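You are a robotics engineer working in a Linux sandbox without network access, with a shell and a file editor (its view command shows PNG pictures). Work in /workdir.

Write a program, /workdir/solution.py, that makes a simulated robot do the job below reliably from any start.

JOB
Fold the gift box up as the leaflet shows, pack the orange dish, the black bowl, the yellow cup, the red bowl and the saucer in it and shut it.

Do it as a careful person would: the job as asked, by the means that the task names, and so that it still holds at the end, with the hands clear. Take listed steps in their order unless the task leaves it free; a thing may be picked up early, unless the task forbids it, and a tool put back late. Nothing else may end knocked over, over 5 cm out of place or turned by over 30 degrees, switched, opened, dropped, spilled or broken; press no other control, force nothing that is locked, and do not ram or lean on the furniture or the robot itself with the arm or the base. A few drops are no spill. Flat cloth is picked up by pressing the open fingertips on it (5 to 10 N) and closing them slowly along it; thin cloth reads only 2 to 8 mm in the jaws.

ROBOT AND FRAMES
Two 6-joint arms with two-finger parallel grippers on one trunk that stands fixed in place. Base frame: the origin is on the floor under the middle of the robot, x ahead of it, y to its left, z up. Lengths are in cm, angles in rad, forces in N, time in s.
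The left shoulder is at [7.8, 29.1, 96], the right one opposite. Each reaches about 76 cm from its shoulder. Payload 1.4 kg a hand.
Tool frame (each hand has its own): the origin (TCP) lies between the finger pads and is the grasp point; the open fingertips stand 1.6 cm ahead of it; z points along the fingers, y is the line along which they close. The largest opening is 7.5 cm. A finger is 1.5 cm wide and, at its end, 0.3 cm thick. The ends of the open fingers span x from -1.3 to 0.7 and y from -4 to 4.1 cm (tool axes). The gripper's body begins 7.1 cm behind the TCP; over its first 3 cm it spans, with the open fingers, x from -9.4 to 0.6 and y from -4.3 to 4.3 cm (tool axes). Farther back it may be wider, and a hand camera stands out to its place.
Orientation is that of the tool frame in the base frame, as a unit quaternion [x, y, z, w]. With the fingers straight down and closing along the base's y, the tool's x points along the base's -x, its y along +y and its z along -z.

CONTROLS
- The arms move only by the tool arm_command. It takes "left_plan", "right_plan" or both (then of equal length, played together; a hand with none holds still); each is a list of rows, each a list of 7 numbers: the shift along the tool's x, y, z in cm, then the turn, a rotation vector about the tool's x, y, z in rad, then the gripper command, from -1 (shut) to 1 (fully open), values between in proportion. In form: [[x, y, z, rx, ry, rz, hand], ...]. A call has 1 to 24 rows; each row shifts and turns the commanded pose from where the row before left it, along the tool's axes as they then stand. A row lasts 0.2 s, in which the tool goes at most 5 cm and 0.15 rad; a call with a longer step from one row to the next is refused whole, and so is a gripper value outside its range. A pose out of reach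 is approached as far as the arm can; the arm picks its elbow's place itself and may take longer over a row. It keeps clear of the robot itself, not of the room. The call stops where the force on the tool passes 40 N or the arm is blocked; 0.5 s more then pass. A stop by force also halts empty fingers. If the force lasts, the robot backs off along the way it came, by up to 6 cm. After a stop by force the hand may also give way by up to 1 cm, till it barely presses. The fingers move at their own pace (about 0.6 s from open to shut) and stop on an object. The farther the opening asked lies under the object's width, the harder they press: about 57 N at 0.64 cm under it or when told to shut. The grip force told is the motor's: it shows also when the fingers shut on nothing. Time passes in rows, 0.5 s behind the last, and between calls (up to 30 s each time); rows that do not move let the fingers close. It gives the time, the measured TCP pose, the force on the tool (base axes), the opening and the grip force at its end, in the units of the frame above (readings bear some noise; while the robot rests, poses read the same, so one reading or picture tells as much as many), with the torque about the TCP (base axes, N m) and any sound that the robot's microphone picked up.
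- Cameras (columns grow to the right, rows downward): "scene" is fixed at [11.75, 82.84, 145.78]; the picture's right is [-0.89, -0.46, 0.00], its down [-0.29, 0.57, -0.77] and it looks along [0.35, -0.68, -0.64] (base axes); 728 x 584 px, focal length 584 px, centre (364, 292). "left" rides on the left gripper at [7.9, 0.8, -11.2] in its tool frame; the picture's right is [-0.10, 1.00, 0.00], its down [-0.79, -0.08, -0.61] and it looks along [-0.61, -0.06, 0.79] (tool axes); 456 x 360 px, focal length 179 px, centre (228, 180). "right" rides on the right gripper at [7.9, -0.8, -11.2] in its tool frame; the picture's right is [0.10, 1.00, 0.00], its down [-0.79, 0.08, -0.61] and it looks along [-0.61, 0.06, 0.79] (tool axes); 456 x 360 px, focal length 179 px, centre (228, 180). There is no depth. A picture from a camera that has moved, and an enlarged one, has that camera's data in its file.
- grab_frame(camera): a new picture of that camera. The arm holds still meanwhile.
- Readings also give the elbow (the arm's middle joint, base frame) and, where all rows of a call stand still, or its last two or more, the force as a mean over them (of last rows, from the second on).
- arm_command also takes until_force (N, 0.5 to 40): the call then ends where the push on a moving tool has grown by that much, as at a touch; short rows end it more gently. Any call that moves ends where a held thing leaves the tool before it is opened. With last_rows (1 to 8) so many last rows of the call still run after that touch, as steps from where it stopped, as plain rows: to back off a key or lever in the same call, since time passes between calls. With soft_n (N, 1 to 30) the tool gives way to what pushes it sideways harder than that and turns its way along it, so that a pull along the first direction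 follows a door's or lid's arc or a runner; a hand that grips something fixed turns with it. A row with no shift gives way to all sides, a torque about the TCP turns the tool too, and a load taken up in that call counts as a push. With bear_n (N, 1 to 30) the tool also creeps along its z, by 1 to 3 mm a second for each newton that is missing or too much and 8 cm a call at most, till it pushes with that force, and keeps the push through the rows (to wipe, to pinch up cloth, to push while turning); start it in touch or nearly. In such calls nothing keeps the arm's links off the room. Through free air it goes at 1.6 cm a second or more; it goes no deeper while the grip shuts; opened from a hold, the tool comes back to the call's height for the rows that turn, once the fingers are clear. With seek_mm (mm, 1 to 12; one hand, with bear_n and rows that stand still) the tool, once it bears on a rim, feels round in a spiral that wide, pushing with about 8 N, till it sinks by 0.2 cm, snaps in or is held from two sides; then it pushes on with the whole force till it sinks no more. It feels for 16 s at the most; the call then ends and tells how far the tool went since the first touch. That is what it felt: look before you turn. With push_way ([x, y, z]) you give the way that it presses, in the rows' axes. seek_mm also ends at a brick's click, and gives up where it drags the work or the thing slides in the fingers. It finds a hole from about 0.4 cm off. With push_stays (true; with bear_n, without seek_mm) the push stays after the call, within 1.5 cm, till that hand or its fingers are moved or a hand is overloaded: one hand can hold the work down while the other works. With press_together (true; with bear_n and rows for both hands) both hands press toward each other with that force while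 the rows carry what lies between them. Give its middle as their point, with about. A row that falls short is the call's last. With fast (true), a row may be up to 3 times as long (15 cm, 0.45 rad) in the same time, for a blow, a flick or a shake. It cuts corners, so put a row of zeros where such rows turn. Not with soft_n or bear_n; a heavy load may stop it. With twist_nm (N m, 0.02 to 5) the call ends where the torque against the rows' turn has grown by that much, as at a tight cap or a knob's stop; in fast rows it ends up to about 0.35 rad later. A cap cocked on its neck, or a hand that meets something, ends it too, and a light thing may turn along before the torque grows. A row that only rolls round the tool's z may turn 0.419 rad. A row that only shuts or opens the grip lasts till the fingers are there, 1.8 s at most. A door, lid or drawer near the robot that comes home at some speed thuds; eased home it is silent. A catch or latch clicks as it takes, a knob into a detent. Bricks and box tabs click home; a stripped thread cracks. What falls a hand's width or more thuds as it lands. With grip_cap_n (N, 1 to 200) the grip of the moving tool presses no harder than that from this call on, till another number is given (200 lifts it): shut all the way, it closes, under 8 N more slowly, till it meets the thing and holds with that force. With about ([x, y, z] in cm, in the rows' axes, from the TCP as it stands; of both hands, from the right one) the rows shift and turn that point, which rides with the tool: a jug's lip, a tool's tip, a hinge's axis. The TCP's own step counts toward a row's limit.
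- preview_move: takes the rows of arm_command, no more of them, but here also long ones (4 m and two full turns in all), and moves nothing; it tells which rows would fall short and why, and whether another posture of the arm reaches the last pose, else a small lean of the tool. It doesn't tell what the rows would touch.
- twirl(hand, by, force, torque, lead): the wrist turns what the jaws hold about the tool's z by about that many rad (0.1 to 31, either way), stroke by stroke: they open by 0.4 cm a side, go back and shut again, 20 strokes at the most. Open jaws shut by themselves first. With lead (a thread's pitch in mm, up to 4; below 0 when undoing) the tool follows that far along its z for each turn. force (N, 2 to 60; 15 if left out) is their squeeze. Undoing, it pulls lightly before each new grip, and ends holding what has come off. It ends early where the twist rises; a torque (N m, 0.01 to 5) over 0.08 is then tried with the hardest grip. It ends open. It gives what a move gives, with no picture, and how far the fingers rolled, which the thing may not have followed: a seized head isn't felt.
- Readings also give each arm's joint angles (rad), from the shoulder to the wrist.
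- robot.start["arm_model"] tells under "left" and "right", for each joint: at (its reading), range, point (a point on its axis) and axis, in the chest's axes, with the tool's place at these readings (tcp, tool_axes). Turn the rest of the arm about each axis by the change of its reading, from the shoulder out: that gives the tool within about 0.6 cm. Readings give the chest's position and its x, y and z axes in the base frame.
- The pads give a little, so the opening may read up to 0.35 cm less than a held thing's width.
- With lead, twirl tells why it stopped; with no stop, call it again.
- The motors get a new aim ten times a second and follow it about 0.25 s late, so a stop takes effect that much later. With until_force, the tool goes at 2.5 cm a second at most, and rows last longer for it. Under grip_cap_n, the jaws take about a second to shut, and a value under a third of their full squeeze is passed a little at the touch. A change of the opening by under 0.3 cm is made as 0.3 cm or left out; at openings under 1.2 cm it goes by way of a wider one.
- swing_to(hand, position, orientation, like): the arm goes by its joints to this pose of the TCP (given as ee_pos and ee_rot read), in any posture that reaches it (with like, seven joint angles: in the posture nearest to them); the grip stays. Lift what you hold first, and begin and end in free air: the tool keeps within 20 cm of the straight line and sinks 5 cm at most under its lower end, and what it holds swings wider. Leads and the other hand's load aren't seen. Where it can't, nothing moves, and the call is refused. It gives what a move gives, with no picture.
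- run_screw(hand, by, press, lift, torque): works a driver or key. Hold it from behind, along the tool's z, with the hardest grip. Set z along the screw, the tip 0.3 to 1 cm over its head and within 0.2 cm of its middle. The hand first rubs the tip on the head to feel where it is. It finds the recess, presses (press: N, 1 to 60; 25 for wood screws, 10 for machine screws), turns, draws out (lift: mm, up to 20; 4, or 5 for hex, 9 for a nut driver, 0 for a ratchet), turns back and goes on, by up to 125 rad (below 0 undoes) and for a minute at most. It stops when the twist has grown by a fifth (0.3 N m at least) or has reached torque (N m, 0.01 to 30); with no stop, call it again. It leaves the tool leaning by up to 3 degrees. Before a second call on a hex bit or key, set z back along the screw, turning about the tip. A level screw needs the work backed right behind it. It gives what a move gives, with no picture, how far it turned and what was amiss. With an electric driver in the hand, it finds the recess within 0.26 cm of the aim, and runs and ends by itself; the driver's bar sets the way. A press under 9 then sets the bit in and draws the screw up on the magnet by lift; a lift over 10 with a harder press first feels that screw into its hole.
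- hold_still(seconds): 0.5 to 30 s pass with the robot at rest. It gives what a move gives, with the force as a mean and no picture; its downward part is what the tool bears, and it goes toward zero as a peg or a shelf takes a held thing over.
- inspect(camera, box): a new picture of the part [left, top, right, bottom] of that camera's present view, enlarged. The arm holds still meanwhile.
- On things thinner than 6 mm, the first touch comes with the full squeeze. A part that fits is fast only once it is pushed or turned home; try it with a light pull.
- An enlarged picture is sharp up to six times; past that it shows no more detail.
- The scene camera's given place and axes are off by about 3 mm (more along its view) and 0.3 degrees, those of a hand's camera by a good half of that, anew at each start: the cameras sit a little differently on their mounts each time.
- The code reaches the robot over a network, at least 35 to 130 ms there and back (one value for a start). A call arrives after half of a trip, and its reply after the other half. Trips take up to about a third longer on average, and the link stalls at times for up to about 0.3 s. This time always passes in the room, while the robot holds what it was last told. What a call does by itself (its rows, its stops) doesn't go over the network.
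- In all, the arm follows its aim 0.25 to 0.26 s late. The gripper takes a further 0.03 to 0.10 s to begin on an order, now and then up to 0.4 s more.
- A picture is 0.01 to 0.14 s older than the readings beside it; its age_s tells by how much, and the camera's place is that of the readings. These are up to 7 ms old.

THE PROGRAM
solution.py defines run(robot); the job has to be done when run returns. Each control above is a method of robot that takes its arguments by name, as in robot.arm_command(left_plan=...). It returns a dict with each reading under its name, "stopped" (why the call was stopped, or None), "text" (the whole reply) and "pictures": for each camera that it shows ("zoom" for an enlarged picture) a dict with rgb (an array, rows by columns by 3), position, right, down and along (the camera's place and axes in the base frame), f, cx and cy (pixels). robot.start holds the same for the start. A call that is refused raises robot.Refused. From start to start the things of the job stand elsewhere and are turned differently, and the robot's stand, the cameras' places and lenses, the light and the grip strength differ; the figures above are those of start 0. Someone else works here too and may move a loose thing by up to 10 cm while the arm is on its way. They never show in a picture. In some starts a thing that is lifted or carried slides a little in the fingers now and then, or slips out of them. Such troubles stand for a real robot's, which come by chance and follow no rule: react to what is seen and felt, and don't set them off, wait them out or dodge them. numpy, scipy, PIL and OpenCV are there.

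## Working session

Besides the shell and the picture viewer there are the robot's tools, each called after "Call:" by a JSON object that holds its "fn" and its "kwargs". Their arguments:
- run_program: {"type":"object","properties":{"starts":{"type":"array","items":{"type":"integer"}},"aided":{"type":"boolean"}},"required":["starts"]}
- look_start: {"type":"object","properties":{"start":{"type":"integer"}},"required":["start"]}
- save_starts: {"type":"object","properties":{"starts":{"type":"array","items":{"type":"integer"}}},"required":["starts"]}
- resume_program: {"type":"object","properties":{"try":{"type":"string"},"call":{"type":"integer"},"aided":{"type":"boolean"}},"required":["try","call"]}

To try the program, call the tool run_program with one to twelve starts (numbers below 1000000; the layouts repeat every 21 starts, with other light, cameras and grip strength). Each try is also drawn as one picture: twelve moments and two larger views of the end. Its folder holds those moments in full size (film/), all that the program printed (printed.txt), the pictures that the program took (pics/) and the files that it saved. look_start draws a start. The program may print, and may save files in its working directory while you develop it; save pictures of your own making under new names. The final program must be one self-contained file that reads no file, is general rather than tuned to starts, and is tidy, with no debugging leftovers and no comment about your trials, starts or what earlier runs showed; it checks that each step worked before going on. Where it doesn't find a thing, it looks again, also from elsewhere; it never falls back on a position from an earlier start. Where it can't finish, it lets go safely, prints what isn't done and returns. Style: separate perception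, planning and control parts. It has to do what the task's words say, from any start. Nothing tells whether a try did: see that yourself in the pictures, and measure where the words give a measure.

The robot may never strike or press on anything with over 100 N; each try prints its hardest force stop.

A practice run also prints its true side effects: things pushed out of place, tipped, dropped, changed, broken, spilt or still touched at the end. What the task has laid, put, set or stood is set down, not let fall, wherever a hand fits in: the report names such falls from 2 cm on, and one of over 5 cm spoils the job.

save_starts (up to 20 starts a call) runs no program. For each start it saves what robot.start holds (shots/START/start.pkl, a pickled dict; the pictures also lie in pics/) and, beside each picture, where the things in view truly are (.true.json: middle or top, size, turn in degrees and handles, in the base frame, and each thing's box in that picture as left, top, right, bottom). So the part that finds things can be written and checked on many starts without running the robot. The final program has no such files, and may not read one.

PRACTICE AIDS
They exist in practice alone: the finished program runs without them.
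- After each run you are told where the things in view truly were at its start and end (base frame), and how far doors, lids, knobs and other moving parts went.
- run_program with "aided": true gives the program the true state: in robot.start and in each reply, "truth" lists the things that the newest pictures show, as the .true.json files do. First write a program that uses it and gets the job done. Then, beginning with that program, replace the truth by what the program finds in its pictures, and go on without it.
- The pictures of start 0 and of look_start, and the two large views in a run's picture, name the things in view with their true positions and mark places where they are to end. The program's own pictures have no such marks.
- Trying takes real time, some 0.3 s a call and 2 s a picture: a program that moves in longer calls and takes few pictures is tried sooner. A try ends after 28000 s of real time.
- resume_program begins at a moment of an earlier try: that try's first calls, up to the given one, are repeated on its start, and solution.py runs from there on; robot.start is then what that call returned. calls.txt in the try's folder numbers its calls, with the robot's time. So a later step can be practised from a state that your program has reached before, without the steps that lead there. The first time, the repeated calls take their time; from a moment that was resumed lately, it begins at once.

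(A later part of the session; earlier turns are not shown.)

```bash
cd /workdir; cat src/c_see.py
```

```text
# ======================================================================================
# Perception
# ======================================================================================

def rim_samples(spacing=0.6):
    """Points on the panels' rims: panel, place, outward normal, and the crease they lie on."""
    rows = []
    loops = [(name, panel.outline, 1) for name, panel in PANELS.items()]
    loops += [("floor", np.array(slot), -1) for slot in SLOTS]
    for name, outline, sense in loops:
        for a, b in zip(outline, np.roll(outline, -1, 0)):
            length = np.linalg.norm(b - a)
            count = int(length / spacing)
            normal = vec(b[1] - a[1], a[0] - b[0]) / length
            if inside(outline, ((a + b) / 2 + 0.02 * normal)[None])[0] == (sense > 0):
                normal = -normal
            for i in range(count):
                point = a + (b - a) * (i + 0.5) / count
                beyond = (point + 0.05 * normal)[None]
                crease = 0
                for other, panel in PANELS.items():
                    if other != name and sense > 0 and inside(panel.outline, beyond)[0]:
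                        crease = max(NAMES.index(other), NAMES.index(name))
                rows.append((NAMES.index(name), *point, 0, *normal, 0, crease))
    rows = np.array(rows)
    return rows[:, 0].astype(int), rows[:, 1:4], rows[:, 4:7], rows[:, 7].astype(int)


RIM_PANEL, RIM_POINT, RIM_NORMAL, RIM_CREASE = rim_samples()


def carried_by(name):
    """Indices of a panel and of all that hang on it."""
    group = [name]
    for other, panel in PANELS.items():
        if panel.parent in group:
            group.append(other)
    return [NAMES.index(n) for n in group]


CARRIED = {name: np.isin(np.arange(len(NAMES)), carried_by(name)) for name in NAMES}
CARD_CHROMA = vec(0.27, -0.38)      # log(R / G) and log(B / G) of brown card in white light


class View:
    """A picture with its camera, whose pose is corrected by a small twist about a pivot."""

    def __init__(self, picture, pivot, twist_per_state):
        self.rgb = np.asarray(picture["rgb"])
        self.log = np.log(cv2.GaussianBlur(self.rgb.astype(np.float32), (0, 0), 0.7) + 6)
        self.given_at = np.array(picture["position"], float)
        self.given_rot = axes(picture["along"], picture["right"])
        self.f = float(picture["f"])
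        self.centre = vec(picture["cx"], picture["cy"]) - 0.5
        self.pivot = pivot
        self.twist_per_state = twist_per_state
        self.hidden = np.zeros(self.rgb.shape[:2], np.uint8)
        self.card = CARD_CHROMA

    def correct(self, state):
        twist = self.twist_per_state @ state
        spin = turn(twist[3:])
        self.rot = spin @ self.given_rot
        self.moved_pivot = self.pivot + twist[:3]
        self.at = self.moved_pivot + spin @ (self.given_at - self.pivot)

    def project(self, points):
        """Pixels and depths of points."""
        local = (np.asarray(points, float) - self.at) @ self.rot
        depth = local[..., 2]
        return self.centre + self.f * local[..., :2] / np.maximum(depth, 0.5)[..., None], depth

    def on_level(self, pixels, height):
        """Where the rays of pixels meet a level plane."""
        flat = (np.asarray(pixels, float) - self.centre) / self.f
        rays = np.concatenate([flat, np.ones_like(flat[..., :1])], -1) @ self.rot.T
        return self.at + rays * ((height - self.at[2]) / np.minimum(rays[..., 2:], -1e-3))

    def hide(self, hull, grow):
        """Marks what a convex body covers."""
        pixels, depth = self.project(hull)
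        if depth.min() > 1.0:
            outline = cv2.convexHull(np.clip(pixels, -5000, 5000).astype(np.int32))
            cv2.fillConvexPoly(self.hidden, outline, 1)
            cv2.polylines(self.hidden, [outline], True, 1, max(1, int(2 * grow * self.f / depth.mean())))

    def shows(self, points, border=3):
        pixels, depth = self.project(points)
        height, width = self.hidden.shape
        column, row = np.round(pixels).astype(int).T
        within = ((depth > 3) & (column >= border) & (column < width - border)
                  & (row >= border) & (row < height - border))
        return within & (self.hidden[row.clip(0, height - 1), column.clip(0, width - 1)] == 0)

    def sample(self, image, pixels):
        pixels = pixels.astype(np.float32)
        return cv2.remap(image, pixels[..., 0], pixels[..., 1], cv2.INTER_LINEAR,
                         borderMode=cv2.BORDER_REPLICATE)


def chroma(log):
    return np.stack([log[..., 0] - log[..., 1], log[..., 2] - log[..., 1]], -1)


def card_likeness(log, card):
    off = chroma(log) - card
    along = off @ unit(card)
    across = off @ unit((card[1], -card[0]))
    return np.exp(-0.5 * ((along / 0.2) ** 2 + (across / 0.09) ** 2))


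def rough_card_likeness(log):
    """The same for card under any light."""
    off = chroma(log) - CARD_CHROMA
    along, across = off @ unit(CARD_CHROMA), off @ unit((CARD_CHROMA[1], -CARD_CHROMA[0]))
    return np.exp(-0.5 * ((along / 0.2) ** 2 + (across / 0.11) ** 2))


def visible_rims(box, view, wanted=None):
    """The rim points on the faces that the camera sees: index, place and normal in the picture."""
    frames = box.frames()
    rots = np.array([frames[n][0] for n in NAMES])
    shifts = np.array([frames[n][1] for n in NAMES])
    folded = np.array([True] + [abs(box.angles[n]) > 0.6 for n in NAMES[1:]])
    keep = folded[RIM_CREASE] if wanted is None else folded[RIM_CREASE] & wanted[RIM_PANEL]
    index = np.flatnonzero(keep)
    rot = rots[RIM_PANEL[index]]
    points = np.einsum("nij,nj->ni", rot, RIM_POINT[index]) + shifts[RIM_PANEL[index]]
    normals = np.einsum("nij,nj->ni", rot, RIM_NORMAL[index])
    sight = view.at - points
    facing = np.einsum("ni,ni->n", sight, rot[:, :, 2]) / np.linalg.norm(sight, axis=1)
    points = points + np.sign(facing)[:, None] * rot[:, :, 2] * CARD / 2
    concave = (RIM_CREASE[index] > 0) & (facing > 0)
    points = points - concave[:, None] * normals * CARD / 2
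    good = view.shows(points) & (np.abs(facing) > 0.1)
    for k, name in enumerate(NAMES):
        eye = (view.at - shifts[k]) @ rots[k]
        spot = (points - 0.1 * normals - shifts[k]) @ rots[k]
        behind = good & (spot[:, 2] * np.sign(eye[2]) < -0.05) & (RIM_PANEL[index] != k)
        if behind.any():
            part = (spot[behind, 2] / (spot[behind, 2] - eye[2]))[:, None]
            good[behind] = ~inside(PANELS[name].outline, (spot[behind] * (1 - part) + eye * part)[:, :2])
    index, points, normals, rot = index[good], points[good], normals[good], rot[good]
    pixels = view.project(points)[0]
    along = view.project(points + 0.1 * np.cross(rot[:, :, 2], normals))[0] - pixels
    across = np.stack([along[:, 1], -along[:, 0]], 1) / (np.linalg.norm(along, axis=1)[:, None] + 1e-9)
    outward = view.project(points + 0.1 * normals)[0] - pixels
    across *= np.sign(np.einsum("ni,ni->n", across, outward))[:, None]
    return index, points, pixels, across


def edge_strength(view, pixels, across, reach):
    """How much each place on the normals looks like the end of a card face, within +-reach px."""
    steps = np.arange(-reach - 3, reach + 4)
    line = pixels[:, None] + steps[None, :, None] * across[:, None]
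    along = np.stack([across[:, 1], -across[:, 0]], 1)[:, None]
    log = sum(view.sample(view.log, line + k * along) for k in (-1.5, 0, 1.5)) / 3
    step = log[:, 4:-2] - log[:, 2:-4]
    contrast = np.abs(step.mean(2)) + np.linalg.norm(chroma(step), axis=2)
    strength = card_likeness(log[:, :-6], view.card) * contrast / (contrast + 0.25)
    return strength * (view.sample(view.hidden, line[:, 3:-3]) == 0)


def learn_card_colour(box, view):
    """Takes the card's colour in this picture from where the box should be."""
    _, _, pixels, across = visible_rims(box, view)
    if len(pixels) > 10:
        log = view.sample(view.log, pixels[:, None] - across[:, None] * vec(4, 9, 15)[:, None])
        log = log.reshape(-1, 3)
        colours = chroma(log)[np.linalg.norm(chroma(log) - CARD_CHROMA, axis=1) < 0.28]
        if len(colours) > 20:
            view.card = np.median(colours, 0)


def match_rims(box, view, reach, wanted=None):
    """Pairs rim points with edges in the picture: index, point, normal, miss (px) and weight."""
    index, points, pixels, across = visible_rims(box, view, wanted)
    if len(index) == 0:
        return index, points, across, np.zeros(0), np.zeros(0)
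    strength = edge_strength(view, pixels, across, reach + 1)
    middle = strength[:, 1:-1]
    peaks = middle * (middle >= strength[:, :-2]) * (middle >= strength[:, 2:])
    offsets = np.arange(-reach, reach + 1)
    best = (peaks * np.exp(-0.5 * (offsets / reach) ** 2)).argmax(1)
    rows = np.arange(len(index))
    low, top, high = (strength[rows, best + k] for k in range(3))
    miss = offsets[best] + np.clip(0.5 * (high - low) / (2 * top - low - high + 1e-6), -0.5, 0.5)
    weight = np.clip((peaks[rows, best] - 0.12) / 0.3, 0, 1) * np.where(RIM_CREASE[index] > 0, 0.3, 1)
    return index, points, across, miss, weight


def rim_support(box, view, wanted):
    """Evidence for a state of the box: rim points on edges count for it, the others against."""
    index, _, pixels, across = visible_rims(box, view, wanted)
    if len(index) == 0:
        return 0.0
    reach = int(np.clip(round(0.15 * view.f / np.linalg.norm(view.at - box.point(UP))), 1, 8))
    strength = edge_strength(view, pixels, across, reach).max(1)
    return float(((np.minimum(strength, 0.6) - 0.2) * np.where(RIM_CREASE[index], 0.3, 1)).sum())


def silhouette_points(box, view):
    """Points that should look like card (+1), and points of the table round it that shouldn't (-1)."""
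    card = card_points(box)[::4]
    grid = np.array(list(itertools.product(np.arange(-19, 19.1, 1.5), np.arange(-25, 40, 1.5), [0])))
    table = grid @ box.rot.T + box.point((0, 0, 0))
    table = table[cKDTree(card[:, :2]).query(table[:, :2])[0] < 5]
    free = np.ones(len(table), bool)
    for name, (rot, shift) in box.frames().items():
        eye, spot = (view.at - shift) @ rot, (table - shift) @ rot
        part = (spot[:, 2] / (spot[:, 2] - eye[2]))[:, None]
        free &= ~inside(PANELS[name].outline, (spot * (1 - part) + eye * part)[:, :2])
    return np.vstack([card, table[free]]), np.repeat([1.0, -1.0], [len(card), free.sum()])


def silhouette_scores(box, view, points, signs, likeness, changes):
    """How well the card's silhouette fits, for many twists of the camera with shifts of the box."""
    spins = Rotation.from_rotvec(changes[:, 3:6]).as_matrix()
    yaws = Rotation.from_rotvec(changes[:, 8:9] * UP).as_matrix()
    middle = box.point((0, 0, 0))
    centres = middle + changes[:, 6:9] * vec(1, 1, 0) - view.moved_pivot - changes[:, :3]
    moved = ((points - middle) @ yaws.swapaxes(1, 2) + centres[:, None]) @ spins + view.moved_pivot
    pixels, depth = view.project(moved)
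    values = cv2.remap(likeness, *pixels.astype(np.float32).transpose(2, 0, 1), cv2.INTER_NEAREST) * (depth > 3)
    return (values * signs + 0.5 * (values == 0)).sum(1)


class Fit:
    """An estimate from one picture, with the rim points that agree and its distance from the prior."""

    def __init__(self, mean, cov, matched, visible, surprise):
        self.mean, self.cov, self.matched, self.surprise = mean, cov, matched, surprise
        self.share = matched / (visible + 3)
        self.merit = matched - 2 * (visible - matched) - surprise


class Belief:
    """Joint estimate, with covariance, of the box and of the errors of arms and scene camera.

    An arm's part holds joint offsets (6), a shift (3), sag under its own weight (3), give under
    load (6) and a local remainder (6) that fades as the arm moves on.
    """

    ARM = {"left": slice(0, 24), "right": slice(24, 48)}
    SCENE = slice(48, 54)
    INDEX = {name: 54 + i for i, name in enumerate(["x", "y", "yaw"] + NAMES[1:])}
    LOCAL_SPREAD = np.repeat([0.13, 0.004], 3)

    def __init__(self):
        arm = np.concatenate([[0.01] * 3, [0.05] * 3, [1.0] * 3, [0.02] * 3, [0.06] * 6, self.LOCAL_SPREAD])
        spread = np.concatenate([arm, arm, [0.35] * 3, [0.005] * 3, [5, 5, 0.3], [0.003] * 14])
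        self.mean = np.zeros(len(spread))
        self.cov = np.diag(spread ** 2)
        for part in self.ARM.values():
            self.mean[part][12:18] = 0.1
            self.tie_shift_to_offsets(part)

    def tie_shift_to_offsets(self, part):
        """The readings place a downward tool to about a centimetre, whatever its turn's error."""
        hand = "left" if part.start == 0 else "right"
        q = inverse(hand, vec(40, 15 * HANDS[hand], TABLE + 8), np.diag([-1.0, 1, -1]))
        rows = self.arm_twist(hand, q, np.zeros(6))[:3]
        gain = self.cov @ rows.T @ np.linalg.inv(rows @ self.cov @ rows.T + 0.7 ** 2 * np.eye(3))
        self.cov = self.cov - gain @ rows @ self.cov

    def arm_twist(self, hand, q, strain):
        """The matrix that gives, from the state, the twist of the true tool from the read one."""
        tcp, rot, (shoulder, elbow, pitch, wrist) = arm_chain(hand, q)
        jac = jacobian(hand, q, tcp)
        out = rz(-HANDS[hand] * q[0])[:, 0]
        levers = vec((pitch + 0.5 * elbow - 1.5 * shoulder) @ out / 50 - 1, (pitch - elbow) @ out / 25 - 1,
                     (wrist + 3 * rot[:, 2] - pitch) @ out / 10)
        matrix = np.zeros((6, len(self.mean)))
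        matrix[:, self.ARM[hand]] = np.hstack([jac, np.eye(6, 3), jac[:, 1:4] * levers, -jac * strain, np.eye(6)])
        return matrix

    def arm_moved(self, hand, joint_change):
        local = np.arange(self.ARM[hand].stop - 6, self.ARM[hand].stop)
        keep = math.exp(-np.linalg.norm(joint_change * vec(2, 2, 2, 1, 1, 0.5)) / 1.0)
        self.mean[local] *= keep
        self.cov[local] *= keep
        self.cov[:, local] *= keep
        self.cov[local, local] += (1 - keep ** 2) * self.LOCAL_SPREAD ** 2

    @property
    def box(self):
        value = {name: float(self.mean[i]) for name, i in self.INDEX.items()}
        return Box(value.pop("x"), value.pop("y"), value.pop("yaw"), value)

    def spread(self, name):
        return math.sqrt(self.cov[self.INDEX[name], self.INDEX[name]])

    def expect(self, name, value, spread):
        """Starts a quantity anew from a guess."""
        i = self.INDEX[name]
        self.mean[i], self.cov[i], self.cov[:, i] = value, 0, 0
        self.cov[i, i] = spread ** 2

    def loosen(self, name, spread):
        self.cov[self.INDEX[name], self.INDEX[name]] += spread ** 2

    def loosen_place(self, shift):
        for name, spread in (("x", shift), ("y", shift), ("yaw", shift / 12)):
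            self.loosen(name, spread)

    def search(self, view, seed=0):
        """Moves the estimate to where the card's silhouette fits the picture, however far that is."""
        view.correct(self.mean)
        box, generator = self.box, np.random.default_rng(seed)
        points, signs = silhouette_points(box, view)
        likeness = np.tanh(2 * np.log(rough_card_likeness(view.log) / 0.25 + 1e-3)) * (view.hidden == 0)
        rows = np.vstack([view.twist_per_state, np.eye(len(self.mean))[[self.INDEX[k] for k in ("x", "y", "yaw")]]])
        prior = rows @ self.cov @ rows.T + 1e-10 * np.eye(9)
        root, mean, cov = np.linalg.cholesky(prior), np.zeros(9), 2.5 * np.eye(9)
        for count in (1200, 500, 400, 300, 300, 300, 300):
            draws = generator.multivariate_normal(mean, cov, count)
            scores = silhouette_scores(box, view, points, signs, likeness.astype(np.float32), draws @ root.T)
            best = draws[np.argsort(dot(draws, draws) - scores)[:35]]
            mean, cov = best.mean(0), 1.2 * np.cov(best.T) + 0.1 * cov
        self.mean = self.mean + self.cov @ rows.T @ np.linalg.solve(prior, root @ mean)

    def rim_rows(self, box, view, span, wanted):
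        """Linearised equations from a view, and the counts of matched and of visible rim points."""
        reach = int(np.clip(span * view.f / np.linalg.norm(view.at - box.point(UP)), 2, 40))
        index, points, across, miss, weight = match_rims(box, view, reach, wanted)
        pixels, depth = view.project(points)
        lateral = dot(across, pixels - view.centre)
        grad = np.column_stack([view.f * across, -lateral]) / depth[:, None] @ view.rot.T
        rows = np.hstack([-grad, np.cross(grad, points - view.moved_pivot)]) @ view.twist_per_state
        rows[:, self.INDEX["x"]], rows[:, self.INDEX["y"]] = grad[:, 0], grad[:, 1]
        rows[:, self.INDEX["yaw"]] = np.cross(points - box.point(UP), grad)[:, 2]
        frames = box.frames()
        for name in NAMES[1:]:
            rot, shift = frames[name]
            moment = np.cross(points - rot @ PANELS[name].hinge - shift, grad) @ (rot @ PANELS[name].axis)
            rows[:, self.INDEX[name]] = moment * CARRIED[name][RIM_PANEL[index]]
        noise = np.hypot(0.5, 0.06 * view.f / depth)
        cut = RIM_CREASE[index] == 0
        matched = cut & (weight > 0.3) & (np.abs(miss) < 2.5 * noise)
        return rows / noise[:, None], miss / noise, weight, np.maximum(1, 0.3 * reach / noise), matched.sum(), cut.sum()

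    def fit(self, view, prior, span, wanted=None):
        """Draws the model onto the edges that lie within span cm of it."""
        precision = np.linalg.inv(self.cov)
        spans = [span]
        while spans[-1] > 0.26:
            spans.append(max(0.25, spans[-1] * 0.75))
        for span in [spans[0]] + spans + [0.25]:
            view.correct(self.mean)
            rows, miss, weight, width, matched, visible = self.rim_rows(self.box, view, span, wanted)
            step = np.zeros(len(prior))
            for _ in range(3):
                trust = 0.25 * weight * np.minimum(width, 3) / (width ** 2 + (miss - rows @ step) ** 2)
                normal = (rows.T * trust) @ rows + precision
                step = np.linalg.solve(normal, (rows.T * trust) @ miss + precision @ (prior - self.mean))
            self.mean = self.mean + step
        view.correct(self.mean)
        cov = np.linalg.inv(normal)
        return Fit(self.mean, (cov + cov.T) / 2, matched, visible, (self.mean - prior) @ precision @ (self.mean - prior))

    def scan(self, view, name, known):
        """Tries the angles of one crease and takes the best supported."""
        i, box = self.INDEX[name], self.box
        reach = 4 * self.spread(name)
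        step = 0.22 / max(4.0, PANELS[name].length * (3 if name in ("back wall", "front wall") else 1))
        angles = np.arange(max(-0.1, self.mean[i] - reach), min(math.pi, self.mean[i] + reach), step)
        scores = [rim_support(box.copy(**{name: a}), view, CARRIED[name] & known)
                  - 0.5 * ((a - self.mean[i]) / self.spread(name)) ** 2 for a in angles]
        self.mean[i] = angles[int(np.argmax(scores))]

    def attempt(self, view, prior, span):
        """Fits the panels whose angles are known, then finds the others one by one."""
        unsure = [name for name in NAMES[1:] if self.spread(name) > 0.06]

        def known():
            return ~np.any([CARRIED[name] for name in unsure] + [np.zeros(len(NAMES), bool)], 0)

        view.correct(self.mean)
        learn_card_colour(self.box, view)
        fit = self.fit(view, prior, span, known())
        if not unsure:
            return fit
        while unsure:
            self.scan(view, unsure.pop(0), known())
        return self.fit(view, prior, 0.5)

    def update(self, view, least_share=0.7):
        """Takes in a picture.  Where it doesn't show the box as believed, nothing changes."""
        prior, fits = self.mean.copy(), []
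        for seed in range(4):
            self.mean = prior.copy()
            if seed:
                self.search(view, seed)
            fits.append(self.attempt(view, prior, (0.8, 0.8, 1.3, 0.5)[seed]))
            if fits[-1].share > 0.88 and fits[-1].surprise < 25 and (seed or fits[-1].matched > 120):
                break
        best = self.last_fit = max(fits, key=lambda fit: fit.merit)
        good = best.matched >= 30 and best.share >= least_share and best.surprise < 80
        self.mean, self.cov = (best.mean, best.cov) if good else (prior, self.cov)
        view.correct(self.mean)
        return good
```

```bash
cd /workdir; cat src/d_plan.py
```

```text
# ======================================================================================
# Planning: the hand's poses for each operation
# ======================================================================================

NO_FORCE = np.zeros(3)


class Goal:
    """Where a point of the tool is truly to be, and the force it is to exert there."""

    def __init__(self, point, rot, at=TIP, opening=None, force=NO_FORCE, moment=NO_FORCE):
        self.point, self.rot, self.at = np.asarray(point, float), rot, np.asarray(at, float)
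        self.opening, self.force, self.moment = opening, np.asarray(force, float), np.asarray(moment, float)

    @property
    def tcp(self):
        return self.point - self.rot @ self.at

    def but(self, shift=NO_FORCE, **changes):
        values = {**vars(self), **changes}
        values["point"] = values["point"] + shift
        return Goal(**values)

    def toward(self, other, part):
        """The goal a part of the way to another one."""
        start = self.tcp + self.rot @ other.at
        moment = self.moment + np.cross(self.point - start, self.force)
        return Goal(start + part * (other.point - start),
                    self.rot @ turn(part * rotvec_of(self.rot.T @ other.rot)), other.at,
                    other.opening, self.force + part * (other.force - self.force), moment + part * (other.moment - moment))


def unloaded(goal):
    return goal.but(force=NO_FORCE, moment=NO_FORCE)


class Section:
    """The cross-section of a crease at a place along it, with a hand that stands across it.

    The hand can be either way round (flip), lean along the crease and roll about it.
    """

    def __init__(self, box, name, along, flip, lean, roll=0.0):
        at, self.axis, self.out, self.up = box.hinge(creases_of(name)[0])
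        self.name, self.rest, self.roll = name, box.fold(name), roll
        self.origin = at + along * self.axis
        self.link = PANELS["wall top"].length if name == "inner wall" else 0.0
        self.length = INNER_WALL_DEPTH if name == "inner wall" else PANELS[name].length
        self.upright = turn(self.out * lean) @ axes(-self.up, flip * self.axis)
        self.outer = vec(0, np.sign(self.upright[:, 1] @ self.out), 0)
        self.corner = 0.5 * abs(math.sin(lean))         # a leaning fingertip's corner is lower by this

    def spin(self, angle):
        return turn(self.axis * angle)

    def on_panel(self, angle, out, up=0.0):
        return (self.origin + self.link * self.spin(angle / 2) @ self.out
                + self.spin(angle) @ (out * self.out + up * self.up))

    def edge(self, angle):
        """The outer corner of the panel's free edge."""
        return self.on_panel(angle, self.length, -CARD / 2)

    @property
    def span(self):
        """How far out the edge lies when the panel is at rest."""
        return (self.edge(self.rest) - self.origin) @ self.out

    def pinch(self, angle, width, opening, press=0.0, thrust=0.0, beside=0.0):
        """One fingertip on the card near the crease, the other width away at the edge, turned with the panel."""
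        foot = self.span + beside - width
        height = CARD / 2 + max(0.0, foot) * math.tan(self.rest)
        level = -math.atan2(height + CARD / 2, width)
        spin = self.spin(angle - self.rest)
        point = self.origin + spin @ (foot * self.out + (height + self.corner) * self.up)
        force = -press * UP - thrust * self.out
        moment = crease_moment(self.name, angle, self.rest) * self.axis + np.cross(self.origin - point, force)
        return Goal(point, spin @ self.spin(level) @ self.upright, TIP - self.outer * width / 2, opening, force, moment)

    def fork(self, angle, bite, press=0.0, inner_gap=0.0, outer_gap=0.0):
        """The jaws astride the panel, holding it at an angle unless there are gaps."""
        roll = max(0.0, angle - SQUARE)
        slant = angle - roll
        width = (bite * math.cos(slant) + CARD) / math.sin(slant)
        opening = min(width + inner_gap + outer_gap, FULL_OPENING)
        tip = self.edge(angle) + self.spin(roll) @ ((outer_gap - opening / 2) * self.out
                                                    + (self.corner - bite) * self.up)
        if inner_gap:
            return Goal(tip, self.spin(roll) @ self.upright, TIP, opening)
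        moment = crease_moment(self.name, angle, self.rest) * self.axis + np.cross(tip - self.origin, press * UP)
        return Goal(tip, self.spin(roll) @ self.upright, TIP, max(0.0, width - 0.35), -press * UP, moment)

    def grip(self, angle, out, opening=0.0):
        """The jaws flat on the panel's faces, their tips that far out from the crease."""
        moment = 0.0 if opening else crease_moment(self.name, angle, self.rest)
        return Goal(self.on_panel(angle, out), self.spin(angle - SQUARE) @ self.upright, TIP, opening,
                    moment=moment * self.axis)


INNER_WALL_DEPTH = 4.88         # between the tabs
LEANS = np.arange(-40, 41, 10) * DEG


class Hold:
    """Presses the box onto the table with shut fingers."""

    touched = []

    def __init__(self, spots, press):
        self.spots, self.press = spots, press

    def styles(self, box):
        leans = [vec(0, 0, 0)] + [rz(a) @ vec(22 * DEG, 0, 0) for a in np.arange(8) * 45 * DEG]
        lying = card_points(box.placed(0, 0, 0))
        lying = cKDTree(lying[lying[:, 2] < TABLE + 0.4, :2])
        spots = [spot for spot in self.spots if lying.query(spot)[0] < 0.9]
        return itertools.product(spots, leans, np.arange(6) * 60 * DEG)

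    def awkwardness(self, style):
        return 0.5 * np.linalg.norm(style[1])

    def support(self, box, style):
        return [box.point((*style[0], 0))]

    def goals(self, box, style):
        spot, lean, spin = style
        rot = box.rot @ turn(lean) @ axes(-UP, rz(spin)[:, 0])
        return [Goal(box.point((*spot, CARD)), rot, TIP, 0.0, -self.press * UP)]


class Operation:
    """Something that one hand does to a panel, with the other holding the box down if need be."""

    holding = None

    def __init__(self, name, peak):
        self.name, self.peak = name, peak
        self.panel = panel = PANELS[creases_of(name)[0]]
        rim = (PANELS[name].outline - panel.hinge[:2]) @ np.column_stack([panel.outward[:2], panel.axis[:2]])
        edge = rim[rim[:, 0] > rim[:, 0].max() - 0.01, 1]
        self.places = (-1.5, 0, 1.5) if name == "inner wall" else np.linspace(edge.min() + 2.5, edge.max() - 2.5, 3)

    def section(self, box, style):
        return Section(box, self.name, *style)

    def angles(self, box):
        return np.linspace(box.fold(self.name), self.peak, 4)

    def shapes(self, box):
        return [box.folded(self.name, angle) for angle in self.angles(box)]

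    @property
    def touched(self):
        """The panels that the fingers may touch."""
        return creases_of(self.name)

    def styles(self, box):
        return itertools.product(self.places, (1, -1), LEANS)

    def awkwardness(self, style):
        return abs(style[2]) + 0.02 * abs(style[0])


class Prise(Operation):
    """Lifts a panel off the table: one fingertip presses by the crease, the other takes the edge, the hand rolls."""

    PRESS, THRUST = 19.0, 4.0

    def section(self, box, style):
        crease = super().section(box, style)
        crease.origin, crease.link = crease.origin + crease.link * crease.out, 0.0
        return crease

    def styles(self, box):
        return itertools.product(self.places, (1, -1), LEANS[1:-1])

    def awkwardness(self, style):
        return 1.5 * abs(style[2]) + 0.02 * abs(style[0])

    def support(self, box, style):
        crease = self.section(box, style)
        return [crease.origin, crease.edge(0) + crease.out]

    def angles(self, box):
        return [box.fold(self.name), self.peak]

    def goals(self, box, style):
        crease = self.section(box, style)
        return [self.landing(crease, 1.0), self.rolled(crease, self.peak, crease.span - 0.3)]

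    def landing(self, crease, gap):
        """Both fingertips pressed down, the outer one on the table, a gap away from the edge."""
        width = crease.span + 1.6 * gap - 0.15
        goal = crease.pinch(crease.rest, width, width - 0.1, self.PRESS, (1 - gap) * self.THRUST / 2, gap)
        return goal.but(moment=goal.moment - self.PRESS / 2 * width * crease.axis)

    def rolled(self, crease, angle, width):
        eased = ((angle - crease.rest) / (42 * DEG)) ** 2
        return crease.pinch(angle, width, width - 0.1, self.PRESS - 6 * eased, self.THRUST * (1 - eased))


class Bend(Operation):
    """Folds a raised panel with one hand: the jaws close astride its edge and roll about the crease."""

    PRESS = 8.0

    def support(self, box, style):
        crease = self.section(box, style)
        return [crease.origin + k * crease.axis for k in (-2, 2)]

    def bite(self, crease):
        return float(np.clip((crease.edge(crease.rest) - crease.origin) @ crease.up - 0.2, 1.3, 2.6))

    def angles(self, box):
        return [max(box.fold(self.name), 20 * DEG), min(SQUARE, self.peak), self.peak]

    def goals(self, box, style):
        crease = self.section(box, style)
        first, *others = self.angles(box)
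        return [crease.fork(first, self.bite(crease), 0, 0.7, 0.7)] + [
            crease.fork(angle, self.bite(crease), self.PRESS) for angle in others]


class Swing(Operation):
    """Folds an ear: the jaws take it from above and turn about its upright crease."""

    OUT, BITE, AHEAD = 4.2, 1.6, 22 * DEG
    holding = Hold([(-4, -4), (4, -4), (-4, 4), (4, 4), (0, 17), (0, 25), (0, -16.5)], 14.0)

    def styles(self, box):
        upward = np.sign(box.hinge(self.name)[1][2])
        return itertools.product([upward * (2.27 - self.BITE)], (1, -1), upward * SQUARE + LEANS[2:-2])

    def awkwardness(self, style):
        return abs(abs(style[2]) - SQUARE)

    def support(self, box, style):
        return [box.point((0, 0, 0))]

    def goals(self, box, style):
        crease = self.section(box, style)
        return [self.astride(crease, 3.2)] + [crease.grip(angle, self.OUT, 0.3) for angle in self.angles(box)[1:]]

    def astride(self, crease, opening):
        """The jaws start a little ahead in their turn, as the wrist's range is short."""
        goal = crease.grip(crease.rest, self.OUT, opening)
        return goal.but(rot=crease.spin(self.AHEAD) @ goal.rot)


class Raise(Bend):
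    """Stands the front wall up, holding it by the inner wall."""

    holding = Hold([(0, 4), (-3.5, 4), (3.5, 4), (0, 11), (0, 17)], 18.0)
    touched = ["front wall", "wall top", "inner wall"]
    STAGES = np.array([(0, 90), (30, 80), (60, 60), (88, 40)]) * DEG         # front wall, inner wall

    def __init__(self):
        super().__init__("inner wall", SQUARE)

    def shape(self, box, front):
        return box.folded("front wall", front).folded("inner wall", np.interp(front, *self.STAGES.T))

    def shapes(self, box):
        return [box] + [self.shape(box, front) for front in self.STAGES[:, 0]]

    def goal(self, shape, rest, style, bite, opening=0.0):
        """The grip that holds the walls in a shape, when they would rest in another."""
        crease, wall = self.section(shape, style), Section(shape, "front wall", *style)
        top, foot = (crease_moment(name, shape.fold(name), rest.fold(name)) for name in ("inner wall", "front wall"))
        force = (foot - top) / 5.4 * crease.up - 3 * math.sin(wall.rest) * crease.out
        goal = crease.grip(crease.rest, crease.length - bite, opening)
        return goal.but(force=force, moment=top * crease.axis + np.cross(crease.origin - goal.point, force))

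    def goals(self, box, style):
        rest = box.folded("inner wall", kept_angle("inner wall", SQUARE))
        return super().goals(box, style)[:1] + [self.goal(shape, rest, style, 1.5) for shape in self.shapes(box)[1:]]


class Tuck(Operation):
    """Rolls the inner wall over the ears with one finger, then pinches both walls till the tabs are home."""

    holding = Raise.holding
    touched = Raise.touched + ["near front ear", "far front ear"]
    OUT = 2.9

    def __init__(self):
        super().__init__("inner wall", math.pi)

    def styles(self, box):
        return itertools.product(self.places, (1, -1), LEANS[2:-2])

    def support(self, box, style):
        return [box.point((x, -8, 0)) for x in (-4, 4)]

    def shape(self, box, angle):
        """The shape on the way in which the inner wall has an angle to the table."""
        first = box.fold("front wall") + box.fold("inner wall")
        front = np.interp(angle, (first, max(first + 0.2, 145 * DEG)), (box.fold("front wall"), SQUARE))
        return box.folded("front wall", front).folded("inner wall", angle - front)

    def angles(self, box):
        return [box.fold("front wall") + box.fold("inner wall"), *vec(160, 190, 230, 270) * DEG]

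    def shapes(self, box):
        return [self.shape(box, angle) for angle in self.angles(box)]

    def goal(self, box, style, angle):
        shape = self.shape(box, angle)
        crease, wall = self.section(shape, style), Section(box, "front wall", *style)
        degrees = angle / DEG
        roll = np.interp(degrees, (190, 250), (-25 * DEG, 0))
        tip = crease.on_panel(crease.rest, self.OUT, -CARD / 2) + wall.corner * UP
        tip = tip + np.interp(degrees, (150, 210), (CARD, 0)) * wall.out
        snug = ((wall.origin - tip) @ wall.out + CARD / 2) / math.cos(roll)
        opening = float(np.interp(degrees, (172, 192), (5.8, snug)))
        push = crease_moment(self.name, crease.rest, box.fold(self.name)) / (self.OUT + 0.3)
        inward = np.interp(angle, (self.angles(box)[0], 145 * DEG, 200 * DEG, 240 * DEG), (0, 6, 5, 0))
        force = -inward * wall.out - max(0.0, -push * math.cos(angle), 4.0 * (degrees > 180)) * UP
        return Goal(tip, wall.spin(roll) @ wall.upright, TIP - wall.outer * opening / 2, opening, force)

    def goals(self, box, style):
        first, *others = [self.goal(box, style, angle) for angle in self.angles(box)]
        return [first.but(box.rot @ vec(0, -1.2, 0))] + others


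# ======================================================================================
# Planning: reach, clearance, routes and the place of the box
# ======================================================================================
# A margin is positive when all is well; one unit is about a centimetre or a tenth of a radian.

HAND_PARTS = hand_hulls(0.0)[4:]
HAND_PLANES = [np.unique(ConvexHull(part).equations.round(5), axis=0) for part in HAND_PARTS]
PLATFORM_FRONT, PLATFORM_TOP = 16.3, 89.0
BENT_ELBOW = 0.68
AMPLE = 1.5


def hand_margin(goal, points, gripped):
    """Clearance of the hand from the table and from points, of which some may be between the jaws."""
    local = (points - goal.tcp) @ goal.rot
    from_finger = np.column_stack([local[:, 0], np.abs(local[:, 1]) - goal.opening / 2, local[:, 2]])[~gripped]
    margin = AMPLE
    for k, planes in enumerate(HAND_PLANES):
        near = from_finger if k < 4 else local
        if len(near):
            margin = min(margin, (near @ planes[:, :3].T + planes[:, 3]).max(1).min() - (0.15 if k < 2 else 0.5))
    for k, hull in enumerate(hand_hulls(goal.opening)):
        if k not in (0, 4):
            margin = min(margin, (hull @ goal.rot[2]).min() + goal.tcp[2] - TABLE - (0.5 if k in (1, 5) else 1.0))
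    return margin


def posture_margin(q):
    return np.minimum(10 * joint_margin(q) - 1, np.nan_to_num(10 * (q[..., 2] - BENT_ELBOW), nan=-9))


class Places:
    """Many places of the box at once, as rows of x, y and yaw."""

    def __init__(self, rows):
        self.rows = np.array(rows, float)
        out, side = arm_plane(self.rows[:, 2])
        self.rot = np.stack([out, side, 0 * out + UP], -1)
        self.shift = self.rows * vec(1, 1, 0)

    def points(self, point):
        return self.rot @ point + self.shift

    def postures(self, hand, goal):
        """Joint angles at a goal of the box frame, and those to command for its load."""
        q = inverse(hand, self.points(goal.tcp), self.rot @ goal.rot)
        return q, q + give(hand, q, self.points(goal.point), self.rot @ goal.force, self.rot @ goal.moment)

    def reach_margin(self, hand, goals):
        margins = []
        for goal in goals:
            q, command = self.postures(hand, goal)
            wrist_lag = np.nan_to_num(np.linalg.norm((command - q)[:, 3:], axis=1))
            margins += [posture_margin(q), 10 * joint_margin(command), 20 * (0.28 - wrist_lag)]
        return np.min(margins, 0)


def balls_margin(first, second):
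    """The least gap between each posture's balls and a set of other balls."""
    (centres, radii), (others, other_radii) = first, second
    gaps = np.linalg.norm(centres[..., None, :] - others.reshape(-1, 3), axis=-1)
    return (gaps - radii[:, None] - np.resize(other_radii, gaps.shape[-1])).min((-1, -2))


def platform_margin(balls):
    centres, radii = balls
    beyond = np.maximum(centres[..., [0, 2]] - vec(PLATFORM_FRONT, PLATFORM_TOP), 0)
    return (np.linalg.norm(beyond, axis=-1) - radii)[..., :-4].min(-1) - 1.5


class Way:
    """One way of doing an operation, with its goals in the box frame."""

    def __init__(self, hand, style, goals, support, margin, awkwardness):
        self.hand, self.style, self.goals, self.support = hand, style, goals, support
        self.margin, self.awkwardness = margin, awkwardness
        self.holder = None


class Planner:
    def __init__(self, room):
        self.room = room

    def room_margin(self, balls, tree):
        """Clearance of postures from the robot's platform and from a tree of points."""
        centres, radii = balls
        return np.minimum(platform_margin(balls), (tree.query(centres, distance_upper_bound=15)[0] - radii).min(-1))

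    def ways(self, operation, box, shapes=None):
        """The ways in which a hand keeps clear of the box itself."""
        box = box.placed(0, 0, 0)
        clouds = []
        for shape in shapes or operation.shapes(box):
            points = card_points(shape.placed(0, 0, 0))
            raised = points[:, 2] > TABLE + 0.6
            gripped = np.isin(CARD_PANEL, [NAMES.index(name) for name in operation.touched])
            clouds.append((points[raised], gripped[raised]))
        ways = []
        for style in operation.styles(box):
            goals = operation.goals(box, style)
            margin = min(hand_margin(goal, *cloud) for goal, cloud in zip(itertools.cycle(goals), clouds))
            if margin > 0:
                ways += [Way(hand, style, goals, operation.support(box, style), margin, operation.awkwardness(style))
                         for hand in HANDS]
        return ways

    def way_margin(self, way, places):
        support = np.min([self.room.table_margin(places.points(point)) for point in way.support], 0)
        return np.minimum(np.minimum(places.reach_margin(way.hand, way.goals), support - 1), way.margin)

    def ranked(self, ways, box):
        """The ways that are open where the box stands, with their margins and balls, likely best first."""
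        place = Places([(box.x, box.y, box.yaw)])
        rated = [(self.way_margin(way, place)[0], way) for way in ways]
        tree = cKDTree(self.room.obstacles())
        found = []
        for margin, way in rated:
            if margin > 0:
                q = np.concatenate([q for goal in way.goals for q in place.postures(way.hand, goal)])
                balls = arm_balls(way.hand, q, max(goal.opening for goal in way.goals))
                margin = min(margin, self.room_margin((balls[0][::2], balls[1]), tree).min(), platform_margin(balls).min())
                if margin > 0:
                    found.append((margin, way, balls))
        return sorted(found, key=lambda row: row[1].awkwardness - row[0])

    def choose(self, operation, box):
        """The best way of doing an operation where the box stands, or None."""
        workers = self.ranked(self.ways(operation, box), box)
        if not operation.holding or not workers:
            return workers[0][1] if workers else None
        holders = self.ranked(self.ways(operation.holding, box, operation.shapes(box)), box)
        best, best_score = None, -math.inf
        for (margin, way, balls), (hold_margin, holder, hold_balls) in itertools.product(workers, holders):
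            awkwardness = way.awkwardness + holder.awkwardness
            if holder.hand != way.hand and min(margin, hold_margin) - awkwardness > best_score:
                least = min(margin, hold_margin, balls_margin(balls, hold_balls).min() / 2 - 1.2)
                if least > 0 and least - awkwardness > best_score:
                    best, best_score, way.holder = way, least - awkwardness, holder
        return best

    def route(self, hand, start, end, opening, box, other_balls):
        """Goals that take a hand from one posture to another, clear of everything."""
        points = card_points(box)
        tree = cKDTree(np.vstack([self.room.obstacles(), points[points[:, 2] > TABLE + 0.6]]))

        def margins(q):
            centres, radii = balls = arm_balls(hand, q, opening)
            return np.min([self.room_margin(balls, tree), (centres[..., 2] - radii).min(-1) - TABLE,
                           balls_margin(balls, other_balls) - 2], 0)

        def lifted(q, height):
            tcp, rot = forward(hand, q)
            raised = inverse(hand, tcp + height * UP, rot)
            return raised if posture_margin(raised) > -0.5 else q - vec(0, height / 50, 0, 0, 0, 0)

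        generator = np.random.default_rng(0)
        ends = np.minimum(margins(np.array([start, end])), 2.5) - 0.3
        for attempt in range(400):
            height = (0, 4, 8, 14)[attempt % 4]
            vias = [start, lifted(start, height), lifted(end, height), end]
            if attempt >= 4:
                via = (vias[1] + vias[2]) / 2 + generator.normal(size=6) * min(0.6, 0.1 + attempt / 300)
                if posture_margin(via) < 0:
                    continue
                vias.insert(2, via)
            path = np.array([a + part * (b - a) for a, b in zip(vias, vias[1:])
                             for part in steps(0, 1, 0.07 / (np.abs((b - a) * vec(1, 1, 1, 0.6, 0.6, 0.6)).max() + 1e-6))])
            tcps, rots = forward(hand, path)
            wanted = np.min([ends[k] + 0.3 * np.linalg.norm(tcps - forward(hand, q)[0], axis=1)
                             for k, q in enumerate((start, end))], 0)
            if (margins(path) >= np.minimum(wanted, 2.5)).all():
                return [Goal(tcp + rot @ TIP, rot, TIP, opening) for tcp, rot in zip(tcps, rots)]
        raise Failed(f"no clear route for the {hand} hand")
```

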